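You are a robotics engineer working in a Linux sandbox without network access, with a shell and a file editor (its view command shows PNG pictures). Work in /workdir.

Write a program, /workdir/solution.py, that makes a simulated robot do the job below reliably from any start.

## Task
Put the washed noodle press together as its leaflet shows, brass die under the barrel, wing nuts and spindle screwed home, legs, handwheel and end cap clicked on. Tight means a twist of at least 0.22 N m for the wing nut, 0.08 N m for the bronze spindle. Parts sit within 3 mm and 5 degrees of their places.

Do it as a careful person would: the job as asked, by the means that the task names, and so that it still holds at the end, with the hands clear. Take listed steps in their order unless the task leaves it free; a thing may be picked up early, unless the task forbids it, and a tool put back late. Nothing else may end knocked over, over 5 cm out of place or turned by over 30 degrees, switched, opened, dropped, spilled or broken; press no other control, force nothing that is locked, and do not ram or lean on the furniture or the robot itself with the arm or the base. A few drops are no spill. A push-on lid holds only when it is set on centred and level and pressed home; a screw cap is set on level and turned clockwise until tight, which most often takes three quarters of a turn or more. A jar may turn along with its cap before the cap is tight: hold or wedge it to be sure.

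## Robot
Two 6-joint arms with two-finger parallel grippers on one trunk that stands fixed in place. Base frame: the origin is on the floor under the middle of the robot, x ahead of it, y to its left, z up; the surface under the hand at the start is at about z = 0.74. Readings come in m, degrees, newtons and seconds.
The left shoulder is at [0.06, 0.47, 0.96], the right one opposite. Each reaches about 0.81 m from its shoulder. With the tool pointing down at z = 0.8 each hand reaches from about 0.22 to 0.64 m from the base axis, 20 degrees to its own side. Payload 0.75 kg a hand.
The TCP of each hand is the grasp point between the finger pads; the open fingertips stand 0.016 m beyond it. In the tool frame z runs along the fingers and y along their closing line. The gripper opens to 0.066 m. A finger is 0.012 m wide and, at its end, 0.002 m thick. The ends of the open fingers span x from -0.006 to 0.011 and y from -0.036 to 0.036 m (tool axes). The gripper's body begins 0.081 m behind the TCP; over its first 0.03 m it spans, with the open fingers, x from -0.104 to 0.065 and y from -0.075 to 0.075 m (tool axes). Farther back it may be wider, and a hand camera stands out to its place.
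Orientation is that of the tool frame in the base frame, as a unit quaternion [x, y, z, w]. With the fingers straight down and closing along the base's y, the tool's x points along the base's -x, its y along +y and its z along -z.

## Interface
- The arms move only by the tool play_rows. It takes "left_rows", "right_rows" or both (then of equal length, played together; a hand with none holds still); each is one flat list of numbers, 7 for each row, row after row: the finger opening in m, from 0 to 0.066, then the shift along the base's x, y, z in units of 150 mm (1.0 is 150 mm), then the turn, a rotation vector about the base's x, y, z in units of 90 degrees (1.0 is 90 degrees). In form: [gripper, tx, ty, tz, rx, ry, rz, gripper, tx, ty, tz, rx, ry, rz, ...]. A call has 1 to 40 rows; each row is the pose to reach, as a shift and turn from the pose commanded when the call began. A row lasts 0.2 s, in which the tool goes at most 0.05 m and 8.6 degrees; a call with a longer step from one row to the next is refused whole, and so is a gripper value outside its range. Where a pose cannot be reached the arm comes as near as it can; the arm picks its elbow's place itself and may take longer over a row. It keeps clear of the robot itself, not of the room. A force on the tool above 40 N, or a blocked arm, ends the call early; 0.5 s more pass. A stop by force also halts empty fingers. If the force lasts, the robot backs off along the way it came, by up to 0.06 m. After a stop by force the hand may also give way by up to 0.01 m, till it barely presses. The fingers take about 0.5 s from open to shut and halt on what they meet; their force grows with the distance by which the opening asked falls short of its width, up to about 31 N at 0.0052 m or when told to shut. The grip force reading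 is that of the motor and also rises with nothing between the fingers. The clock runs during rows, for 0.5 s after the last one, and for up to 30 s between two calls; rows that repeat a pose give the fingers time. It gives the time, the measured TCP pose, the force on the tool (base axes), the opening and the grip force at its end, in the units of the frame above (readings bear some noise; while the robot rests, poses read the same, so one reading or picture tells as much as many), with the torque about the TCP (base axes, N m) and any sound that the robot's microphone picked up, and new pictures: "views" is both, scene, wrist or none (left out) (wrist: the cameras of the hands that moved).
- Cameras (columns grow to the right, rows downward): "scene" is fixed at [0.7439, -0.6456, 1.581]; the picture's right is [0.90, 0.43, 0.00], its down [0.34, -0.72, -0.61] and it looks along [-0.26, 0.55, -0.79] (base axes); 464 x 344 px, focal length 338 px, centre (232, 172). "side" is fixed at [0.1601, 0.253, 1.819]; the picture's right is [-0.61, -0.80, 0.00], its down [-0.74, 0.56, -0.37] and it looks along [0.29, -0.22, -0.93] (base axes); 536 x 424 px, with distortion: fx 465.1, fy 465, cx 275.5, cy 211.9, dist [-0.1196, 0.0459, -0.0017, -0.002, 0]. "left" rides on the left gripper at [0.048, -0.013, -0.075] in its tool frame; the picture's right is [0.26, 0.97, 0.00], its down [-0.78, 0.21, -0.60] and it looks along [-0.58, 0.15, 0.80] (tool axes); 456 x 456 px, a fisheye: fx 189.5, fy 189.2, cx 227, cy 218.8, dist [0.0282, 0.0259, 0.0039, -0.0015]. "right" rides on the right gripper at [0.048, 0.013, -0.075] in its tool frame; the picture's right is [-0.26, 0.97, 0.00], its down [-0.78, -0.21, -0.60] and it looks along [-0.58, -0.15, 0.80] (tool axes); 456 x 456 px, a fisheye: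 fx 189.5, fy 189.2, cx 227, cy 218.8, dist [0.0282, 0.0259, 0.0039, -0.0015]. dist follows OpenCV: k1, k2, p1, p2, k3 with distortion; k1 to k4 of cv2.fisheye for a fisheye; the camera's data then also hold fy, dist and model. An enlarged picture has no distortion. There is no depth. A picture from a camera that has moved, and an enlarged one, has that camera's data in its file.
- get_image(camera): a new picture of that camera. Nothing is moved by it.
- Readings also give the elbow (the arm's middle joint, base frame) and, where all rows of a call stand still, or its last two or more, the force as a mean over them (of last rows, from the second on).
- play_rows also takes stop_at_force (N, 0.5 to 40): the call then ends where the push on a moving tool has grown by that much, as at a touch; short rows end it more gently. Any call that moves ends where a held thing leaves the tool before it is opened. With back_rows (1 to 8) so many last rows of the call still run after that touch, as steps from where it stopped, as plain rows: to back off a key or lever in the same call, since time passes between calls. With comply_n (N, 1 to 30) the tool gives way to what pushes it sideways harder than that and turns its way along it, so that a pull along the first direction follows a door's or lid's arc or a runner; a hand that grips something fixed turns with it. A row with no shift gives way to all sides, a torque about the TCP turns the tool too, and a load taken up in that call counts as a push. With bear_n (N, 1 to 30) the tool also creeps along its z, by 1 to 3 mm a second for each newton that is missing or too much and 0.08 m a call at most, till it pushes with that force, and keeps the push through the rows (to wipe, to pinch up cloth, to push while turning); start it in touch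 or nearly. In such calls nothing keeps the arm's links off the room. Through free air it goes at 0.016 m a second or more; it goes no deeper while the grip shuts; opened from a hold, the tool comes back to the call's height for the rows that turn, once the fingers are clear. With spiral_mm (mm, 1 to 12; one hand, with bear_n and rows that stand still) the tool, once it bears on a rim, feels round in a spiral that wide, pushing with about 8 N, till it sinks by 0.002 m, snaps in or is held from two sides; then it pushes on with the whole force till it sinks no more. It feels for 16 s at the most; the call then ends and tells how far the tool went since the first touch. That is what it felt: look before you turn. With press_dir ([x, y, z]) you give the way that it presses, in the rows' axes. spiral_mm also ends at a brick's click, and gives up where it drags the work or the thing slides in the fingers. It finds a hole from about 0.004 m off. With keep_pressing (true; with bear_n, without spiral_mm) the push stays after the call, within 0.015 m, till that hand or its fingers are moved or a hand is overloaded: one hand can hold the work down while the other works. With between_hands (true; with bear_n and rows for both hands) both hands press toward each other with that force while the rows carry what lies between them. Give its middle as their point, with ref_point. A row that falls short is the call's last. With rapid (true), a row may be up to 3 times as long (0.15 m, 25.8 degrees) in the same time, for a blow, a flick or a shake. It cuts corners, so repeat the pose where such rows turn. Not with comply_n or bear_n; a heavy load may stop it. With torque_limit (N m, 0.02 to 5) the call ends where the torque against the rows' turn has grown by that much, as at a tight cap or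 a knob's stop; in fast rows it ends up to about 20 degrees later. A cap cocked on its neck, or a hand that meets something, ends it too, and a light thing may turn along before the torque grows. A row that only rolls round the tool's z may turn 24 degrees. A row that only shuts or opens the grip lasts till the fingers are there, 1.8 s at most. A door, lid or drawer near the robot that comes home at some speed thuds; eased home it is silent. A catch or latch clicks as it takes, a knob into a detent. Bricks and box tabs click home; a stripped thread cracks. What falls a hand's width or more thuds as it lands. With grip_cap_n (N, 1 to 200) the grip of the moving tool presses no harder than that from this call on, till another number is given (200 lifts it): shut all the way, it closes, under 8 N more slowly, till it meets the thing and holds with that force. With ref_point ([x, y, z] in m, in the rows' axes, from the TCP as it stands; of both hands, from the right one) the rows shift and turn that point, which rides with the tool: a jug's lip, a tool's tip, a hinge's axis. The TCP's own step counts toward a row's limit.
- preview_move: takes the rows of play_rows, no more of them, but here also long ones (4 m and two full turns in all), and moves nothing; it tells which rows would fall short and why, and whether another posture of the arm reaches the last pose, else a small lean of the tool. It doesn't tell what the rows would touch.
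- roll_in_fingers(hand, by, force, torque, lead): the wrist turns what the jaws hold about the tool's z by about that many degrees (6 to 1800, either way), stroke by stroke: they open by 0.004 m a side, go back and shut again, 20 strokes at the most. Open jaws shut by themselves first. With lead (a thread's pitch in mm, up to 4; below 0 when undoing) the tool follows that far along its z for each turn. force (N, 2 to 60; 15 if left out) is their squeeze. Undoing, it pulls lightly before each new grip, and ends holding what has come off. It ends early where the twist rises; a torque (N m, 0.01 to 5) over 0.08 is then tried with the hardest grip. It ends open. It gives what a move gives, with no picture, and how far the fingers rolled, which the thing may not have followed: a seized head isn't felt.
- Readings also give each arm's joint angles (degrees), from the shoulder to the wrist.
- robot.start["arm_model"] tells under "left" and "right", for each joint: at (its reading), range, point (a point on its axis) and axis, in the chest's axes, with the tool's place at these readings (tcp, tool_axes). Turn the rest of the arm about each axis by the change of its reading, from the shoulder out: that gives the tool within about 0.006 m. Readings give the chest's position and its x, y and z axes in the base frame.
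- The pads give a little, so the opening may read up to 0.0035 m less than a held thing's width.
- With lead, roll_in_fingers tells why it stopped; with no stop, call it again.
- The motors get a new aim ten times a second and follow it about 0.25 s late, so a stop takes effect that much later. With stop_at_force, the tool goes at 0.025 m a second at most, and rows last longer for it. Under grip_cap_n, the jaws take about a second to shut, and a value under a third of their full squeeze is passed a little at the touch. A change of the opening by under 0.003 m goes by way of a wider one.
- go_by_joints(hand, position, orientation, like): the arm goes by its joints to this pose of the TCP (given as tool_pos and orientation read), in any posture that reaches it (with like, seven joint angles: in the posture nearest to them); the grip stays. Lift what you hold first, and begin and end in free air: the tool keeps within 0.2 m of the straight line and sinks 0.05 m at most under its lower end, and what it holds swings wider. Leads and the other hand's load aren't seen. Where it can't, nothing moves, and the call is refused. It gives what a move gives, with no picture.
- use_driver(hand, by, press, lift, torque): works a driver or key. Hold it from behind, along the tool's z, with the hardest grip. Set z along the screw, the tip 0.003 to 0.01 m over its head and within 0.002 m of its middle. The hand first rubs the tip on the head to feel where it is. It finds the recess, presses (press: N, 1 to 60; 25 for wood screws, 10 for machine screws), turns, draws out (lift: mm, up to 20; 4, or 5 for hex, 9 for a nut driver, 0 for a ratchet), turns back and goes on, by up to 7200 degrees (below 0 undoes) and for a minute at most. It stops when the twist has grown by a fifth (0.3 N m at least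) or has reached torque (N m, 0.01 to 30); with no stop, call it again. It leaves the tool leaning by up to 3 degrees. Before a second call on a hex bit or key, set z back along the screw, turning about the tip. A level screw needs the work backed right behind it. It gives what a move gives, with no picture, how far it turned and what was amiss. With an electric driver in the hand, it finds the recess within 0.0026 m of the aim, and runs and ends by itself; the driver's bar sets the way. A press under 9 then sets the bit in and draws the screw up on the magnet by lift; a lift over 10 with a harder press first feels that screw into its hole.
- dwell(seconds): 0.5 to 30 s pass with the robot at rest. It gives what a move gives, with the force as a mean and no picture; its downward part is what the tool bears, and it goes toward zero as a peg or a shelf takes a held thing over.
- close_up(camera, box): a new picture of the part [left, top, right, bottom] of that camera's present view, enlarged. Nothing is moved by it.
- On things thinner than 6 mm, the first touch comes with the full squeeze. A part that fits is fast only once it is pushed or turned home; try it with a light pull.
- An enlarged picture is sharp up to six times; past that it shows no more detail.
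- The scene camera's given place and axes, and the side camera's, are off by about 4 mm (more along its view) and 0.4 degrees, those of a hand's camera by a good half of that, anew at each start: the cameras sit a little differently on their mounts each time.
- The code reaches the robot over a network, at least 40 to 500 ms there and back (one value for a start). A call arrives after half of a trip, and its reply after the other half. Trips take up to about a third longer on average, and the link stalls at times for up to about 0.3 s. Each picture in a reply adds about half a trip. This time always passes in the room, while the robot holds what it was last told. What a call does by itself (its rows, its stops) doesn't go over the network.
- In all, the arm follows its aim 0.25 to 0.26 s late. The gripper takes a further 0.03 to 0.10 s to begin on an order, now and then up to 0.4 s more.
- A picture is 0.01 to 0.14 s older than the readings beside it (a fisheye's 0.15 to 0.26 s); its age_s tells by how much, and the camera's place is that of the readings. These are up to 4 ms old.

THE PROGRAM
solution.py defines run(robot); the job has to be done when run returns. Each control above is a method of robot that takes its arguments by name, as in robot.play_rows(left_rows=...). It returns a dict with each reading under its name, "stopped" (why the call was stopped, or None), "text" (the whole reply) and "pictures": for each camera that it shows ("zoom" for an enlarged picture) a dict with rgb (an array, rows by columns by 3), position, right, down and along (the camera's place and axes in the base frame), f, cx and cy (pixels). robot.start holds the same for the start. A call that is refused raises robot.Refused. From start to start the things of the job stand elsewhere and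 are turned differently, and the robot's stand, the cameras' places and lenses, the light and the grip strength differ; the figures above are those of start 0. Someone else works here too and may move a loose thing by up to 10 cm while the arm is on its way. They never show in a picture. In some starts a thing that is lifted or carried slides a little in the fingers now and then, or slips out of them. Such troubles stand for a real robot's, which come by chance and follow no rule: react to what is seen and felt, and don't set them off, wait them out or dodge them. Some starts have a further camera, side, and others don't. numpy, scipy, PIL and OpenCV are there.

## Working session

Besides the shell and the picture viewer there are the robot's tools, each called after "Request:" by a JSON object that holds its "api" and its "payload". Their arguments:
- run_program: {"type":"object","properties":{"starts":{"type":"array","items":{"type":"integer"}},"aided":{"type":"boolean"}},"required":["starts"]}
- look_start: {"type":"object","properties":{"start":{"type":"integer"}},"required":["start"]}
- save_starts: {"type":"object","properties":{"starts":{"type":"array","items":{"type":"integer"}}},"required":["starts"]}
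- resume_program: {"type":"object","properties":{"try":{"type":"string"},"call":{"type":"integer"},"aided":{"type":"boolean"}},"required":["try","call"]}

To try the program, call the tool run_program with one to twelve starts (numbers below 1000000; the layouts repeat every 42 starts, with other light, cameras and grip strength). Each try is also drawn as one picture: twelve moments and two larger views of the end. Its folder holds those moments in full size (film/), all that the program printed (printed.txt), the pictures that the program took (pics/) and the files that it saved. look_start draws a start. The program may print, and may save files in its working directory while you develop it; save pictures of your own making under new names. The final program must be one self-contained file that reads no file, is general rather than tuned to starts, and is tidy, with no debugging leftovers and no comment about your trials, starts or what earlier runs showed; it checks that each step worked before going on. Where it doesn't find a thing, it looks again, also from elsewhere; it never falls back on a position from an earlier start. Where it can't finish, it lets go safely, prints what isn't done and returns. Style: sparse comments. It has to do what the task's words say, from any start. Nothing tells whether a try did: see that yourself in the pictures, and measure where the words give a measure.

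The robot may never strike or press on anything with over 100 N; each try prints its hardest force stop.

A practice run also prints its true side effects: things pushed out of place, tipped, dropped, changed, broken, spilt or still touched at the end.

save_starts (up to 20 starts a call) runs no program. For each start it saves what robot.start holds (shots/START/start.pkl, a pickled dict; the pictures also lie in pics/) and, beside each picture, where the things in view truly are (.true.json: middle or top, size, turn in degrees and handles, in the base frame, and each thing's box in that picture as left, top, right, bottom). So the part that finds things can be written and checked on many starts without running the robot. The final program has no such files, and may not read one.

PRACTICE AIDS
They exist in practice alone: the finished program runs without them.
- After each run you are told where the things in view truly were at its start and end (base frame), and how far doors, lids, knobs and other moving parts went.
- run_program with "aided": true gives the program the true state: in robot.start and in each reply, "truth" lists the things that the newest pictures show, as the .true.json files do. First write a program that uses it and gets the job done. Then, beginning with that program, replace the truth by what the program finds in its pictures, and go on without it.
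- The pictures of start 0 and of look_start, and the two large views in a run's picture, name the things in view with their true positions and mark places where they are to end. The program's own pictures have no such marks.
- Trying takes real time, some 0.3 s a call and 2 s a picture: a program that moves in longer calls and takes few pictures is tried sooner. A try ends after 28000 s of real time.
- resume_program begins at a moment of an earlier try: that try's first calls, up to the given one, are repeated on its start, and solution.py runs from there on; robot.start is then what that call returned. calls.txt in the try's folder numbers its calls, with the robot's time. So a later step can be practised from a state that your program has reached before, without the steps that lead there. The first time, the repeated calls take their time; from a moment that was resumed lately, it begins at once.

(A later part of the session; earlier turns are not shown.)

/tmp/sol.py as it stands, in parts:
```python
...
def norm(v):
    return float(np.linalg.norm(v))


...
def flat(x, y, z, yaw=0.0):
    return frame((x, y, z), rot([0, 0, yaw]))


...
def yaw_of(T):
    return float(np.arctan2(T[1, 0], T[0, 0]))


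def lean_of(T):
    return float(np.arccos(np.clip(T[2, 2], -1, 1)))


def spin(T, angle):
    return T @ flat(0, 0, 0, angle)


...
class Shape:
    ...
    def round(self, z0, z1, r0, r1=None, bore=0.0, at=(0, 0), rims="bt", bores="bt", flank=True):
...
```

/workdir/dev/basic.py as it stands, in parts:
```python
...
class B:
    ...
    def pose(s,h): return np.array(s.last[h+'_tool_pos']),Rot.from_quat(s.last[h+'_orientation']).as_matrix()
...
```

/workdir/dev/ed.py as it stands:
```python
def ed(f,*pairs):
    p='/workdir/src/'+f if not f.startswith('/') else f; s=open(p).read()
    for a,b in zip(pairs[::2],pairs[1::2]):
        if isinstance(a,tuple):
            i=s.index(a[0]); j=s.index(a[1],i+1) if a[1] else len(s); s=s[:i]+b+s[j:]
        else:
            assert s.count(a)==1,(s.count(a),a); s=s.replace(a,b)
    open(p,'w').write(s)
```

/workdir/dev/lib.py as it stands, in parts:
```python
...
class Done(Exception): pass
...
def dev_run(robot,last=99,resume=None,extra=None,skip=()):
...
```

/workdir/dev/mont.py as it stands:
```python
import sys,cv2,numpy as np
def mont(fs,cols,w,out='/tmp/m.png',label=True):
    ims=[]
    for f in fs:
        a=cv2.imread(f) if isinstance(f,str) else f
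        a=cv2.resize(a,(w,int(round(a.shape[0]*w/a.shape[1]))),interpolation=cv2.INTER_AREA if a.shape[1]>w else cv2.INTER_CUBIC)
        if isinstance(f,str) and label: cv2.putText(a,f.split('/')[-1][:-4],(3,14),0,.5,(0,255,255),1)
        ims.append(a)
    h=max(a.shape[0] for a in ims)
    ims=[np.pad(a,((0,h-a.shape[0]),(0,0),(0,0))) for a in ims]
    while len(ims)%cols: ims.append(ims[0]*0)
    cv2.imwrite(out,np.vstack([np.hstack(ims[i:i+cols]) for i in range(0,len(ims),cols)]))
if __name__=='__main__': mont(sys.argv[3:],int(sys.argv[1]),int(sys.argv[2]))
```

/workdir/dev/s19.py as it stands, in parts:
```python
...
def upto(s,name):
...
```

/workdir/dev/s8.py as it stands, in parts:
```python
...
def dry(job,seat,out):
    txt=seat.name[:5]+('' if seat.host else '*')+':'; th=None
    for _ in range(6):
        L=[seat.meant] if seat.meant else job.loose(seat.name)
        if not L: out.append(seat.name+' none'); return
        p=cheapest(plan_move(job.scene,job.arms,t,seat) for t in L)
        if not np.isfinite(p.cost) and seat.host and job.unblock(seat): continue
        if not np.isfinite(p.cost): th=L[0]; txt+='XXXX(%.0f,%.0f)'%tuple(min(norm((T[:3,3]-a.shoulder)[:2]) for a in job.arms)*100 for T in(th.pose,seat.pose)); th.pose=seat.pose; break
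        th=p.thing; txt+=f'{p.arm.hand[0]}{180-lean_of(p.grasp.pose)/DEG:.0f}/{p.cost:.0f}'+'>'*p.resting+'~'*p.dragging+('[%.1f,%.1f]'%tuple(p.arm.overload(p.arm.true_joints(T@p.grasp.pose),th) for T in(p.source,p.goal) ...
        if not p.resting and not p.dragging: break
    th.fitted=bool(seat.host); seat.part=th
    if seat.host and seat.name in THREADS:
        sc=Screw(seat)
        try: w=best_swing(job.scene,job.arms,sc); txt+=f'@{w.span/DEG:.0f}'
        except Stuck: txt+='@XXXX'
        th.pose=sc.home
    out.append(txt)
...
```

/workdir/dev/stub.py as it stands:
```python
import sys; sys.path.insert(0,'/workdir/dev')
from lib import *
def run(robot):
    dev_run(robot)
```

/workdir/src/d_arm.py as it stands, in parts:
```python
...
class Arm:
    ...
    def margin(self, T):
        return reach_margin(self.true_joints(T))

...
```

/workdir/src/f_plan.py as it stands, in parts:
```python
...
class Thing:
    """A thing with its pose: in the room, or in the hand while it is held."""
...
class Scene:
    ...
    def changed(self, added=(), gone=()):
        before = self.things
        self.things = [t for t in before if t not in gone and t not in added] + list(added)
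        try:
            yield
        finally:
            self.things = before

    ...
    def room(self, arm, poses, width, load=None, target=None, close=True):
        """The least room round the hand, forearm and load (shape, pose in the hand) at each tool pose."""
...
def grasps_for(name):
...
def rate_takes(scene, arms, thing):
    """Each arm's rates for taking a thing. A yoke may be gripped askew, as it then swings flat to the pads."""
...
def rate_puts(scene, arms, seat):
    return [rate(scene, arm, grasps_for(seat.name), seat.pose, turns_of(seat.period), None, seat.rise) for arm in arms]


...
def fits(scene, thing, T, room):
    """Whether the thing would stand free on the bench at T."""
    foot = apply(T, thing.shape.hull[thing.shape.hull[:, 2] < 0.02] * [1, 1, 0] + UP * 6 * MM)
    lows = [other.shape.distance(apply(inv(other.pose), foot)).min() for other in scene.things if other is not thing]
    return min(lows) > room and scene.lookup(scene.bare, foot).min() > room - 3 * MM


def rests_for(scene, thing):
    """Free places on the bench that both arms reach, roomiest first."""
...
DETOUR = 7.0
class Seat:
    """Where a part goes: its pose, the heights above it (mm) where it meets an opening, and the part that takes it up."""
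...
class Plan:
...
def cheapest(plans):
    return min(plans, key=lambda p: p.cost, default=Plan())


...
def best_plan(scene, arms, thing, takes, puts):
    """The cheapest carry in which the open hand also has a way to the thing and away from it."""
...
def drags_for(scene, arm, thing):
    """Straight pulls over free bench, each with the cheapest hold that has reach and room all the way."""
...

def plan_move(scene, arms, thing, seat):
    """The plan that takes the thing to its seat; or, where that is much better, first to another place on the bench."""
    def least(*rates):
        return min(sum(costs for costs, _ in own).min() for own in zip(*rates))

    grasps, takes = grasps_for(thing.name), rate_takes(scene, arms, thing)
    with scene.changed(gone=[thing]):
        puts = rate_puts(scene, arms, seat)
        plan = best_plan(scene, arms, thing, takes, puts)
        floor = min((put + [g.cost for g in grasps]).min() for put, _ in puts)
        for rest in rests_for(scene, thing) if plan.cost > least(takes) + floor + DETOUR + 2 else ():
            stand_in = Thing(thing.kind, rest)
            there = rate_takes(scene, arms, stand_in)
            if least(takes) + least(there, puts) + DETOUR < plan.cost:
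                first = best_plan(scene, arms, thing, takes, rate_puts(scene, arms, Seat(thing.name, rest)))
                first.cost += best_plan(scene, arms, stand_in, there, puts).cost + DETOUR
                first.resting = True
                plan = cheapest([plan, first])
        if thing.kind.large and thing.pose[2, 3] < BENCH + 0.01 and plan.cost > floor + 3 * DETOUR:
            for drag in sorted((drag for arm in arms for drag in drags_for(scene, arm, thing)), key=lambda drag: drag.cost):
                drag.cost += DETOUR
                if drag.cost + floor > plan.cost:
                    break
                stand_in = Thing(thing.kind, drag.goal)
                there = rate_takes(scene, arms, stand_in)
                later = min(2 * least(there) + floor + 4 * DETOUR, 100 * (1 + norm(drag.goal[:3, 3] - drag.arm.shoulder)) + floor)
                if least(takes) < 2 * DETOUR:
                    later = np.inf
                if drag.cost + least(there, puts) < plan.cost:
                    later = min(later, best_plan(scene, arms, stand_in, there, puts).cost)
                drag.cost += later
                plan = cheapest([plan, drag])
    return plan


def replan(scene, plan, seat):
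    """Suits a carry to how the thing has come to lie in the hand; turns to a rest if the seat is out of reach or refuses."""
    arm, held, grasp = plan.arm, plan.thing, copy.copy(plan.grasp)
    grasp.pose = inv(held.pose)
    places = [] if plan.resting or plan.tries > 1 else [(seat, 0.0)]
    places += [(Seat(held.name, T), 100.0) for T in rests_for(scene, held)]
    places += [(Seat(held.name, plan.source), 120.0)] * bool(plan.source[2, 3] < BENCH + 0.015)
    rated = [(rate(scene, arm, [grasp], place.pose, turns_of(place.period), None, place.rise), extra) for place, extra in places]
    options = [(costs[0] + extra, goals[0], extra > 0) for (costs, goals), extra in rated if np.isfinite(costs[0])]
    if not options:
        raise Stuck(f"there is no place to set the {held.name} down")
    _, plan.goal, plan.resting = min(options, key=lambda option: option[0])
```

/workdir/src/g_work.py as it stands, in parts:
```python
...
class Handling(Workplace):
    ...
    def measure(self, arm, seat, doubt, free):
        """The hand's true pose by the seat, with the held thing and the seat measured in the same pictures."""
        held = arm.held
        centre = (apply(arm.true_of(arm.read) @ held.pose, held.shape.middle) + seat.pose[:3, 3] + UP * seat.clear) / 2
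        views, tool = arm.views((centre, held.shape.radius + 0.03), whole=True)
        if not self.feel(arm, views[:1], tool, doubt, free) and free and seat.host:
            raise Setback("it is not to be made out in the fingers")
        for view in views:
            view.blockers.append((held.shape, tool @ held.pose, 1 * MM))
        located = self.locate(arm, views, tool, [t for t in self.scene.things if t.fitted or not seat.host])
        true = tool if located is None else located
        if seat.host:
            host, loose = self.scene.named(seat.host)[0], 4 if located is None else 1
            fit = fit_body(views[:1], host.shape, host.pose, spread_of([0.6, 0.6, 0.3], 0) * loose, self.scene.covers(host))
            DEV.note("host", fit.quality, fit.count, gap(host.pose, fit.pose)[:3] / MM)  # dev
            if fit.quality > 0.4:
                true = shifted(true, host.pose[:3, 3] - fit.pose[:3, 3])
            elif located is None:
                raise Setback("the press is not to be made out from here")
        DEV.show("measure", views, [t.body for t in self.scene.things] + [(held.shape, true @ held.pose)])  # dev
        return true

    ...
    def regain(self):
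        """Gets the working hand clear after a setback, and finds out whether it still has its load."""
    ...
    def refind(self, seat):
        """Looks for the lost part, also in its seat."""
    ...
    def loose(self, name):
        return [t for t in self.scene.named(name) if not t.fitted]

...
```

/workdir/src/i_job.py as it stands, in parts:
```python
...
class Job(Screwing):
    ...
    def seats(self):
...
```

```bash
cd /workdir/dev; cat > s22.py <<'EOF'
from s19 import *
from top import top
job,seat,out=upto(9,'table'); sc=job.scene; th=job.loose('table')[0]
p=plan_move(sc,job.arms,th,seat); th.pose=p.goal
bars=[t for t in sc.things if t.name in PINCHES and not t.fitted and t is not th and min(norm((t.pose-T)[:2,3]) for T in(th.pose,seat.pose))<.24]
G=grasps_for('table'); nm=lambda c:[(round(180-lean_of(g.pose)/DEG),round(np.arctan2(-g.pose[0,1],g.pose[1,1])/DEG),round(x)) for g,x in zip(G,c) if np.isfinite(x)]
with sc.changed(gone=bars):
    print('take',nm(rate_takes(sc,job.arms,th)[0][0]))
    with sc.changed(gone=[th]):
        for T in rests_for(sc,th)[:2]+[flat(.37,-.06,BENCH,a*DEG) for a in (70,80,90,100,110)]:
            print(T[:2,3],yaw_of(T)/DEG,fits(sc,th,T,.011),fits(sc,th,T,.007),nm(rate_puts(sc,job.arms,Seat('table',T))[0][0]))
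            tools=np.array([T@spin(np.eye(4),a)@g.pose for g in G for a in(0,np.pi)]); a=job.arms[0]
            m=a.margin(tools); k=m.argmax(); print('  ',m.max()/MM, (sc.room(a,tools,.06)[m>0]/MM).round(0))
EOF
OMP_NUM_THREADS=1 python3 s22.py
```

```text
take [(5, 20, 13), (0, 30, 16), (0, 40, 11), (5, 30, 20), (5, 40, 9), (10, 30, 17)]
[ 0.37 -0.08] 80.0 True True [(20, 20, 4), (20, 30, 7), (20, 50, 7), (15, 20, 7), (15, 30, 9), (15, 50, 7), (15, 20, 6), (15, 30, 5), (15, 40, 5), (15, 50, 5), (35, 80, 11), (35, 90, 9), (40, 90, 12), (40, 100, 20)]
   35.18490342315824 [ 16.  15.  12.  16.  16.  15.  16.  16.  16.  16.   5.   7.   8.   0.   5.   6.   0.   0.   2.   0.   0.   0.  -0.  -1. -11. -11. -24. -26.]
[ 0.37 -0.08] 100.0 True True [(20, 30, 7), (20, 40, 5), (20, 50, 5), (20, 150, 11), (20, 160, 6), (15, 30, 7), (15, 40, 7), (15, 50, 8), (15, 160, 15), (15, 20, 5), (15, 30, 5), (15, 40, 6), (15, 50, 10), (40, 80, 20)]
   28.415858828225137 [12. 13. 16. 16. 16. 15. 16. 16. 16. 16. 16. 16. 16.  8.  6.  2.  0.]
[ 0.37 -0.06] 70.0 False False [(20, 20, 3), (20, 30, 3), (20, 40, 6), (15, 20, 4), (15, 30, 4), (15, 40, 7), (10, 20, 7), (10, 30, 6), (10, 40, 9), (10, 20, 7), (10, 30, 6), (10, 40, 5), (10, 50, 5), (15, 20, 3), (15, 30, 3), (15, 40, 2), (15, 50, 2), (35, 90, 10), (35, 100, 7), (40, 100, 11)]
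   45.22413052290248 [ 16.  16.  15.  16.  16.  16.  16.  16.  16.  17.  17.  17.  17.  16.  16.  16.  16.   1.   5.   7.   0.   0.   5.   0.   0.   0.   0.   0.   0.   0.  -0.  -1.  -7. -11. -11. -24. -26.]
[ 0.37 -0.06] 80.0 False False [(20, 20, 3), (20, 30, 6), (20, 50, 7), (20, 160, 7), (15, 20, 4), (15, 30, 7), (15, 50, 7), (15, 160, 13), (10, 20, 6), (10, 30, 9), (10, 50, 9), (10, 20, 6), (10, 30, 5), (10, 40, 5), (10, 50, 5), (15, 20, 3), (15, 30, 2), (15, 40, 2), (15, 50, 2), (35, 80, 10), (35, 90, 7), (35, 100, 8), (40, 90, 11), (40, 100, 11)]
   45.22413052290248 [ 16.  15.  13.  16.  16.  16.  16.  16.  16.  16.  16.  17.  17.  17.  17.  16.  16.  16.  16.  16.   5.   7.   8.   0.   5.   6.   0.   0.   2.   0.   0.   0.  -0.  -1.  -0. -11. -11. -11. -24.
 -26. -25.]
[ 0.37 -0.06] 90.0 False False [(20, 20, 6), (20, 40, 7), (20, 50, 3), (20, 150, 7), (20, 160, 4), (15, 20, 7), (15, 40, 7), (15, 50, 4), (15, 150, 13), (15, 160, 6), (10, 20, 9), (10, 40, 9), (10, 50, 6), (10, 20, 5), (10, 30, 5), (10, 40, 5), (10, 50, 6), (15, 20, 2), (15, 30, 2), (15, 40, 2), (15, 50, 3), (15, 160, 6), (35, 80, 7), (35, 90, 8), (40, 80, 11), (40, 90, 11)]
   41.2328860854211 [ 15.  13.  14.  16.  16.  16.  16.  16.  16.  16.  16.  16.  16.  16.  17.  17.  17.  17.  16.  16.  16.  16.  16.  16.   7.   8.   6.   5.   6.   1.   0.   2.   0.   0.  -1.  -0. -11. -11. -26.
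 -25.]
[ 0.37 -0.06] 100.0 False False [(20, 30, 7), (20, 40, 3), (20, 50, 3), (20, 140, 7), (20, 150, 4), (20, 160, 3), (15, 30, 7), (15, 40, 4), (15, 50, 4), (15, 140, 13), (15, 150, 6), (15, 160, 5), (10, 30, 9), (10, 40, 6), (10, 50, 7), (10, 160, 8), (10, 20, 5), (10, 30, 5), (10, 40, 6), (10, 50, 7), (10, 160, 11), (15, 20, 2), (15, 30, 2), (15, 40, 3), (15, 50, 3), (15, 150, 6), (15, 160, 4), (35, 80, 8), (40, 80, 11)]
   41.232886085420915 [ 13.  14.  16.  16.  16.  16.  16.  16.  16.  16.  16.  16.  16.  16.  16.  16.  16.  17.  17.  17.  17.  17.  16.  16.  16.  16.  16.  16.  16.   8.   6.   6.   1.   2.   0.  -0. -11. -25.]
[ 0.37 -0.06] 110.0 False False [(20, 20, 7), (20, 30, 3), (20, 40, 3), (20, 50, 3), (20, 130, 7), (20, 140, 4), (20, 150, 3), (20, 160, 3), (15, 20, 7), (15, 30, 4), (15, 40, 4), (15, 50, 5), (15, 130, 13), (15, 140, 6), (15, 150, 5), (15, 160, 4), (10, 20, 9), (10, 30, 6), (10, 40, 7), (10, 50, 8), (10, 150, 8), (10, 160, 7), (10, 20, 5), (10, 30, 6), (10, 40, 7), (10, 50, 10), (10, 150, 11), (10, 160, 7), (15, 20, 2), (15, 30, 3), (15, 40, 3), (15, 50, 4), (15, 140, 6), (15, 150, 4), (15, 160, 3)]
   41.2328860854211 [13. 14. 16. 16. 16. 16. 16. 16. 16. 16. 16. 16. 16. 16. 16. 16. 16. 16. 16. 16. 16. 16. 16. 17. 17. 17. 17. 17. 17. 16. 16. 16. 16. 16. 16. 16. 16.  6.  1.]
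```

```bash
cd /workdir; PYTHONPATH=dev python3 - <<'EOF'
from ed import ed
ed('f_plan.py',('def plan_move(','\n\n\ndef replan'),'''def least(*rates):
    """The least sum of these rates that one arm gets with one grasp."""
    return min(sum(costs for costs, _ in own).min() for own in zip(*rates))


def by_rest(scene, arms, thing, takes, puts, plan):
    """A carry to a rest on the way to the seat, if that beats the plan. It counts on a second rest if there is no other way."""
    def stop_at(rest, onward):
        first = best_plan(scene, arms, thing, takes, downs(rest))
        first.cost, first.resting = first.cost + DETOUR + onward, True
        return first

    downs = functools.cache(lambda rest: rate_puts(scene, arms, Seat(rest.name, rest.pose)))
    ups = {rest: rate_takes(scene, arms, rest) for rest in (Thing(thing.kind, T) for T in rests_for(scene, thing))}
    onward = {}
    for rest in sorted(ups, key=lambda rest: least(ups[rest], puts)):
        if least(takes) + least(ups[rest], puts) + DETOUR + 1 < plan.cost:
            onward[rest] = best_plan(scene, arms, rest, ups[rest], puts).cost
            plan = cheapest([plan, stop_at(rest, onward[rest])])
    if np.isfinite(plan.cost) or not onward:
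        return plan
    return cheapest(stop_at(rest, min(least(up, downs(last)) + DETOUR + cost for last, cost in onward.items())) for rest, up in ups.items())


def by_drag(scene, arms, thing, takes, puts, plan):
    """A pull toward the robot, if that beats the plan. What is hard to lift is pulled nearer even with no carry in view."""
    floor = least(puts)
    for drag in sorted((drag for arm in arms for drag in drags_for(scene, arm, thing)), key=lambda drag: drag.cost):
        drag.cost += DETOUR
        if drag.cost + floor > plan.cost:
            break
        stand_in, onward = Thing(thing.kind, drag.goal), np.inf
        there = rate_takes(scene, arms, stand_in)
        if least(takes) > 2 * DETOUR:
            onward = floor + min(2 * least(there) + 4 * DETOUR, 100 * (1 + norm(drag.goal[:3, 3] - drag.arm.shoulder)))
        if drag.cost + least(there, puts) < plan.cost:
            onward = min(onward, best_plan(scene, arms, stand_in, there, puts).cost)
        drag.cost += onward
        plan = cheapest([plan, drag])
    return plan


def plan_move(scene, arms, thing, seat):
    """The plan that takes the thing to its seat; or, where that is much better, first to another place on the bench."""
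    takes = rate_takes(scene, arms, thing)
    with scene.changed(gone=[thing]):
        puts = rate_puts(scene, arms, seat)
        plan = best_plan(scene, arms, thing, takes, puts)
        floor = min((put + [g.cost for g in grasps_for(thing.name)]).min() for put, _ in puts)
        if plan.cost > least(takes) + floor + DETOUR + 2:
            plan = by_rest(scene, arms, thing, takes, puts, plan)
        if thing.kind.large and thing.pose[2, 3] < BENCH + 0.01 and plan.cost > floor + 3 * DETOUR:
            plan = by_drag(scene, arms, thing, takes, puts, plan)
    return plan''')
EOF
cd dev; (OMP_NUM_THREADS=1 timeout 570 python3 s8.py 9 >/tmp/a.txt 2>&1 & OMP_NUM_THREADS=1 timeout 570 python3 s8.py 8,4,10,11,18 > /tmp/b.txt 2>&1; wait); cat /tmp/a.txt /tmp/b.txt
```

```text
9 (6+86s) [] table:l30/64~[1.1,-1.2]XXXX(52,63)
8 (6+97s) [] table:l0/25~[0.4,-0.8]l50/11[-1.6,0.7] seal:l40/20 yoke:r45/42~r50/26 wing :r30/29>l35/11@93
4 (7+42s) [] table:l0/25~[0.7,-1.5]l50/10[-2.1,1.2]
10 (6+50s) [] table:l30/31~[1.3,-2.7]l50/13[-0.4,2.0] yoke:r45/25
The press will bar the way to the ring of the black die, so that die goes in first.
The press will bar the way to the ring of the white die, so that die goes in first.
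11 (6+30s) [] table:l45/16[-1.5,1.4]
18 (7+27s) [] table:l10/28~[0.2,-3.8]l50/11[-0.9,0.6]
```

```bash
cd /workdir/dev; cat > s22.py <<'EOF'
from s19 import *
from top import top
job,seat,out=upto(9,'table'); sc=job.scene; th=job.loose('table')[0]
p=plan_move(sc,job.arms,th,seat); th.pose=p.goal
bars=[t for t in sc.things if t.name in PINCHES and not t.fitted and t is not th and min(norm((t.pose-T)[:2,3]) for T in(th.pose,seat.pose))<.24]
G=grasps_for('table'); nm=lambda c:[(round(np.arcsin(np.hypot(*g.pose[:2,2]))/DEG),round(np.arctan2(-g.pose[0,1],g.pose[1,1])/DEG),round(x)) for g,x in zip(G,c) if np.isfinite(x)]
with sc.changed(gone=bars):
    takes=rate_takes(sc,job.arms,th)
    with sc.changed(gone=[th]):
        puts=rate_puts(sc,job.arms,seat); print('seat',nm(puts[1][0]))
        R=[Thing(th.kind,T) for T in rests_for(sc,th)]
        U=[rate_takes(sc,job.arms,r) for r in R]; D=[rate_puts(sc,job.arms,Seat('table',r.pose)) for r in R]
        for r,u,d in zip(R,U,D): print(r.pose[:2,3],round(yaw_of(r.pose)/DEG),'from here',least(takes,d).round(),'to seat',least(u,puts).round(),best_plan(sc,job.arms,r,u,puts).cost,'to rest0/1',least(u,D[0]).round(),least(u,D[1]).round())
        print(nm(U[0][1][0]),nm(U[1][1][0]))
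EOF
OMP_NUM_THREADS=1 python3 s22.py
```

```text
seat [(20, 20, 4), (20, 50, 3), (15, 20, 6), (15, 50, 6), (15, 20, 6), (15, 30, 5), (15, 40, 5), (15, 50, 6), (35, 80, 2), (35, 90, 3), (35, 100, 7), (40, 80, 2), (40, 90, 2), (40, 100, 6), (45, 80, 2), (45, 90, 2), (45, 100, 5), (50, 80, 3), (50, 90, 3), (50, 100, 4), (55, 80, 3), (55, 90, 3), (55, 100, 5), (60, 80, 4), (60, 90, 3), (60, 100, 6), (65, 80, 4), (65, 90, 4), (65, 100, 7)]
[ 0.37 -0.08] 80 from here inf to seat inf inf to rest0/1 6.0 6.0
[ 0.37 -0.08] 100 from here inf to seat 19.0 19.182124935817225 to rest0/1 6.0 6.0
[0.4  0.16] 0 from here 11.0 to seat inf inf to rest0/1 28.0 inf
[0.44 0.14] 140 from here 10.0 to seat inf inf to rest0/1 30.0 inf
[0.44 0.14] 160 from here 10.0 to seat inf inf to rest0/1 27.0 inf
[0.48 0.13] 160 from here 10.0 to seat inf inf to rest0/1 36.0 inf
[0.37 0.2 ] 100 from here 10.0 to seat inf inf to rest0/1 28.0 inf
[0.51 0.1 ] 0 from here 14.0 to seat inf inf to rest0/1 inf inf
[(5, 160, 12), (0, 140, 4), (0, 150, 9), (5, 140, 6), (5, 150, 17), (10, 150, 16)] [(5, 160, 11), (0, 140, 4), (0, 150, 9), (5, 140, 6), (5, 150, 17), (10, 150, 16), (40, 90, 16)]
```

```bash
cd /workdir; PYTHONPATH=dev python3 - <<'EOF'
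from ed import ed
ed('f_plan.py',"""    return cheapest(stop_at(rest, min(least(up, downs(last)) + DETOUR + cost for last, cost in onward.items())) for rest, up in ups.items())
""","""    for _ in range(2):
        later = {rest: min(least(up, downs(last)) + DETOUR + cost for last, cost in onward.items()) for rest, up in ups.items()}
        onward = {rest: min(cost, onward.get(rest, np.inf)) for rest, cost in later.items()}
    return cheapest(stop_at(rest, cost) for rest, cost in onward.items() if np.isfinite(cost))
""","It counts on a second rest if there is no other way.","It counts on further rests if there is no other way.")
EOF
cd dev; sed -i 's/for _ in range(6):/for _ in range(9):/' s8.py; (OMP_NUM_THREADS=1 timeout 575 python3 s8.py 9 >/tmp/a.txt 2>&1 & OMP_NUM_THREADS=1 timeout 575 python3 s8.py 0,1,2,3,5,6,7,12,13,15,16,17,19 > /tmp/b.txt 2>&1; wait); cat /tmp/a.txt /tmp/b.txt
```

```text
9 (6+319s) [] brass*:l5/4 black*:l35/6 table:l30/64~[1.1,-1.2]l5/85>[-0.4,-1.8]l40/68>[-0.6,1.4]r0/32~[-0.7,-1.5]r40/19[-2.6,1.3] brass:l5/22>r45/11
0 (6+35s) [] table:l45/15[-0.6,1.6] yoke:r50/20
1 (7+44s) [] table:l50/13[-1.0,0.7]
2 (6+104s) [] table:l0/24~[-0.4,-2.6]l50/10[-1.9,1.6] yoke:r55/22 wing :r55/29@116
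3 (6+51s) [] table:l50/14[-1.1,1.8] yoke:r45/20
5 (6+180s) [] table:l0/27~[0.4,-1.8]l50/12[-0.9,1.3] yoke:r30/25~l45/13 wing :r0/25>l45/9@86 wing :r40/25@147
6 (6+66s) [] table:l50/25[-0.0,1.5]
7 (7+48s) [] table:l0/26~[1.0,-0.1]l50/11[-1.0,1.2]
12 (6+41s) [] table:l50/16[-0.5,1.6]
```

```bash
cd /workdir; cat > solution.py <<'EOF'
import sys; sys.path.insert(0,'/workdir/dev')
from lib import *
def extra(job):
    sc=job.scene; odd=(sc.apart==0).astype(np.uint8)
    known=cv2.morphologyEx(((sc.bare>0)|(odd>0)).astype(np.uint8),cv2.MORPH_CLOSE,np.ones((41,41)))
    sc.bare=cv2.distanceTransform(known*(1-odd),cv2.DIST_L2,3)*MM
    seat=job.seats()[11]; th=job.loose('yoke')[0]
    for k in range(2):
        p=plan_move(sc,job.arms,th,seat)
        if not p.dragging:
            with sc.changed(gone=[th]): p=max(drags_for(sc,job.arms[1],th),key=lambda d:abs(gap(d.source,d.goal)[5])-d.cost/100)
        print('plan',p.cost,p.source[:2,3],yaw_of(p.source)/DEG,p.goal[:2,3],yaw_of(p.goal)/DEG,180-lean_of(p.grasp.pose)/DEG,p.grasp.opening)
        job.drag(p); job.regain(); job.refind(seat); print('found',th.pose[:2,3],yaw_of(th.pose)/DEG)
    raise Done()
def run(robot):
    dev_run(robot,resume='/workdir/runs/027_start8/state_0.pkl',extra=extra)
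EOF
```

```text
(no output)
```

Request:
{"api": "resume_program", "payload": {"try": "027_start8", "call": 33}}

```text
start 8: the program ran to its end; ended at 160 s after 37 calls; force stops 0; side effects: none; picture: runs/033_start8/film.png
truly, at the start (base frame, m): green press base middle [0.54, 0.03, 0.756], turned 9.0 degrees; white catch dish middle [0.359, 0.365, 0.754], turned -90.0 degrees; press table middle [0.575, 0.302, 0.807], turned -95.0 degrees; brass die middle [0.373, 0.053, 0.749], turned -1.0 degrees; black die middle [0.377, -0.045, 0.749], turned 60.0 degrees; white die middle [0.396, -0.22, 0.749], turned 4.0 degrees; orange seal middle [0.36, 0.143, 0.752], turned -90.0 degrees; steel barrel middle [0.353, 0.246, 0.775], turned -87.0 degrees; cream piston middle [0.482, -0.134, 0.778], turned -61.0 degrees; blue barrel lid middle [0.579, -0.194, 0.748], turned -95.0 degrees; green yoke middle [0.704, -0.175, 0.747], turned -76.0 degrees; steel leg middle [0.467, 0.393, 0.775], turned 151.0 degrees; steel leg middle [0.466, 0.319, 0.775], turned -81.0 degrees; steel leg middle [0.481, 0.251, 0.775], turned -92.0 degrees; steel leg middle [0.453, 0.199, 0.775], turned 171.0 degrees; wing nut middle [0.689, -0.29, 0.749], turned -178.0 degrees
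truly, at the end (base frame, m): green press base middle [0.54, 0.03, 0.756], turned 9.0 degrees; white catch dish middle [0.359, 0.365, 0.754], turned -90.0 degrees; press table middle [0.575, 0.302, 0.807], turned -95.0 degrees; brass die middle [0.373, 0.053, 0.749], turned -1.0 degrees; black die middle [0.377, -0.045, 0.749], turned 60.0 degrees; white die middle [0.396, -0.22, 0.749], turned 4.0 degrees; orange seal middle [0.36, 0.143, 0.752], turned -90.0 degrees; steel barrel middle [0.353, 0.246, 0.775], turned -87.0 degrees; cream piston middle [0.482, -0.134, 0.778], turned -61.0 degrees; blue barrel lid middle [0.579, -0.194, 0.748], turned -95.0 degrees; green yoke middle [0.65, -0.197, 0.747], turned -109.0 degrees; steel leg middle [0.467, 0.393, 0.775], turned 151.0 degrees; steel leg middle [0.466, 0.319, 0.775], turned -81.0 degrees; steel leg middle [0.481, 0.251, 0.775], turned -92.0 degrees; steel leg middle [0.453, 0.199, 0.775], turned 171.0 degrees; wing nut middle [0.689, -0.29, 0.749], turned -178.0 degrees
plan 43.51277724765977 [ 0.71 -0.18] -75.0 [ 0.64 -0.21] -92.50000000000001 45.0 0.044
found [ 0.68 -0.2 ] 87.0
plan 5.709769687985025 [ 0.68 -0.2 ] -93.0 [ 0.64 -0.2 ] -113.0 35.0 0.044
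found [ 0.65 -0.2 ] 70.5
done calls 70 t 158 real 74 cpu 16
```

```bash
cd /workdir; cut -c1-170 runs/033_start8/log.txt
```

```text
37 91s sight yoke 0.82 174 [-2.3 1.2 1.1 0.2 -0.0 -0.1]
40 96s sight yoke 0.81 166 [-0.0 -0.1 0.1 -0.0 -0.0 0.1]
41 98s at grasp [-0.4 -0.1 -0.7 0.0 -0.1 -0.0]
42 99s bearing [-2.0 -0.8 -3.6 -0.3 0.1 -0.0] [-9.8, -3.4, 11.7]
43 104s pulled [-6.4 -4.6 -14.3 -0.9 1.4 0.2] [10.5, 5.4, -11.4]
51 116s locate 0.64 1500 [1.7 -1.4 0.4 0.1 -0.1 -0.1]
51 116s searched yoke 1.00 [0.680 -0.198] 87.00
54 132s sight yoke 0.80 162 [-2.9 0.8 1.0 0.1 -0.1 0.0]
57 137s sight yoke 0.79 162 [-0.1 0.2 0.0 -0.0 -0.0 0.0]
58 139s at grasp [1.9 1.2 3.8 0.3 -0.1 -0.1]
59 140s at grasp [1.2 0.8 2.5 0.2 0.0 -0.1]
60 142s at grasp [-0.2 0.6 1.4 0.1 0.2 -0.1]
61 143s bearing [-2.4 -0.8 -3.6 -0.3 0.7 -0.1] [1.9, 1.0, 8.1]
62 147s pulled [-2.9 -3.6 -3.4 -0.4 1.0 0.2] [16.9, 8.7, -3.8]
70 158s locate 0.64 1500 [0.6 -0.2 0.2 -0.1 0.1 -0.1]
70 158s searched yoke 1.02 [0.652 -0.205] 70.50
```

```bash
cd /workdir; cp dev/stub.py solution.py; rm -rf bak/src_d; cp -r src bak/src_d; df -h /workdir | tail -1; free -m | head -2
```

```text
/dev/vda        252G  6.3G   75G   8% /
               total        used        free      shared  buff/cache   available
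Mem:            3987         371        3546          13         307        3616
```

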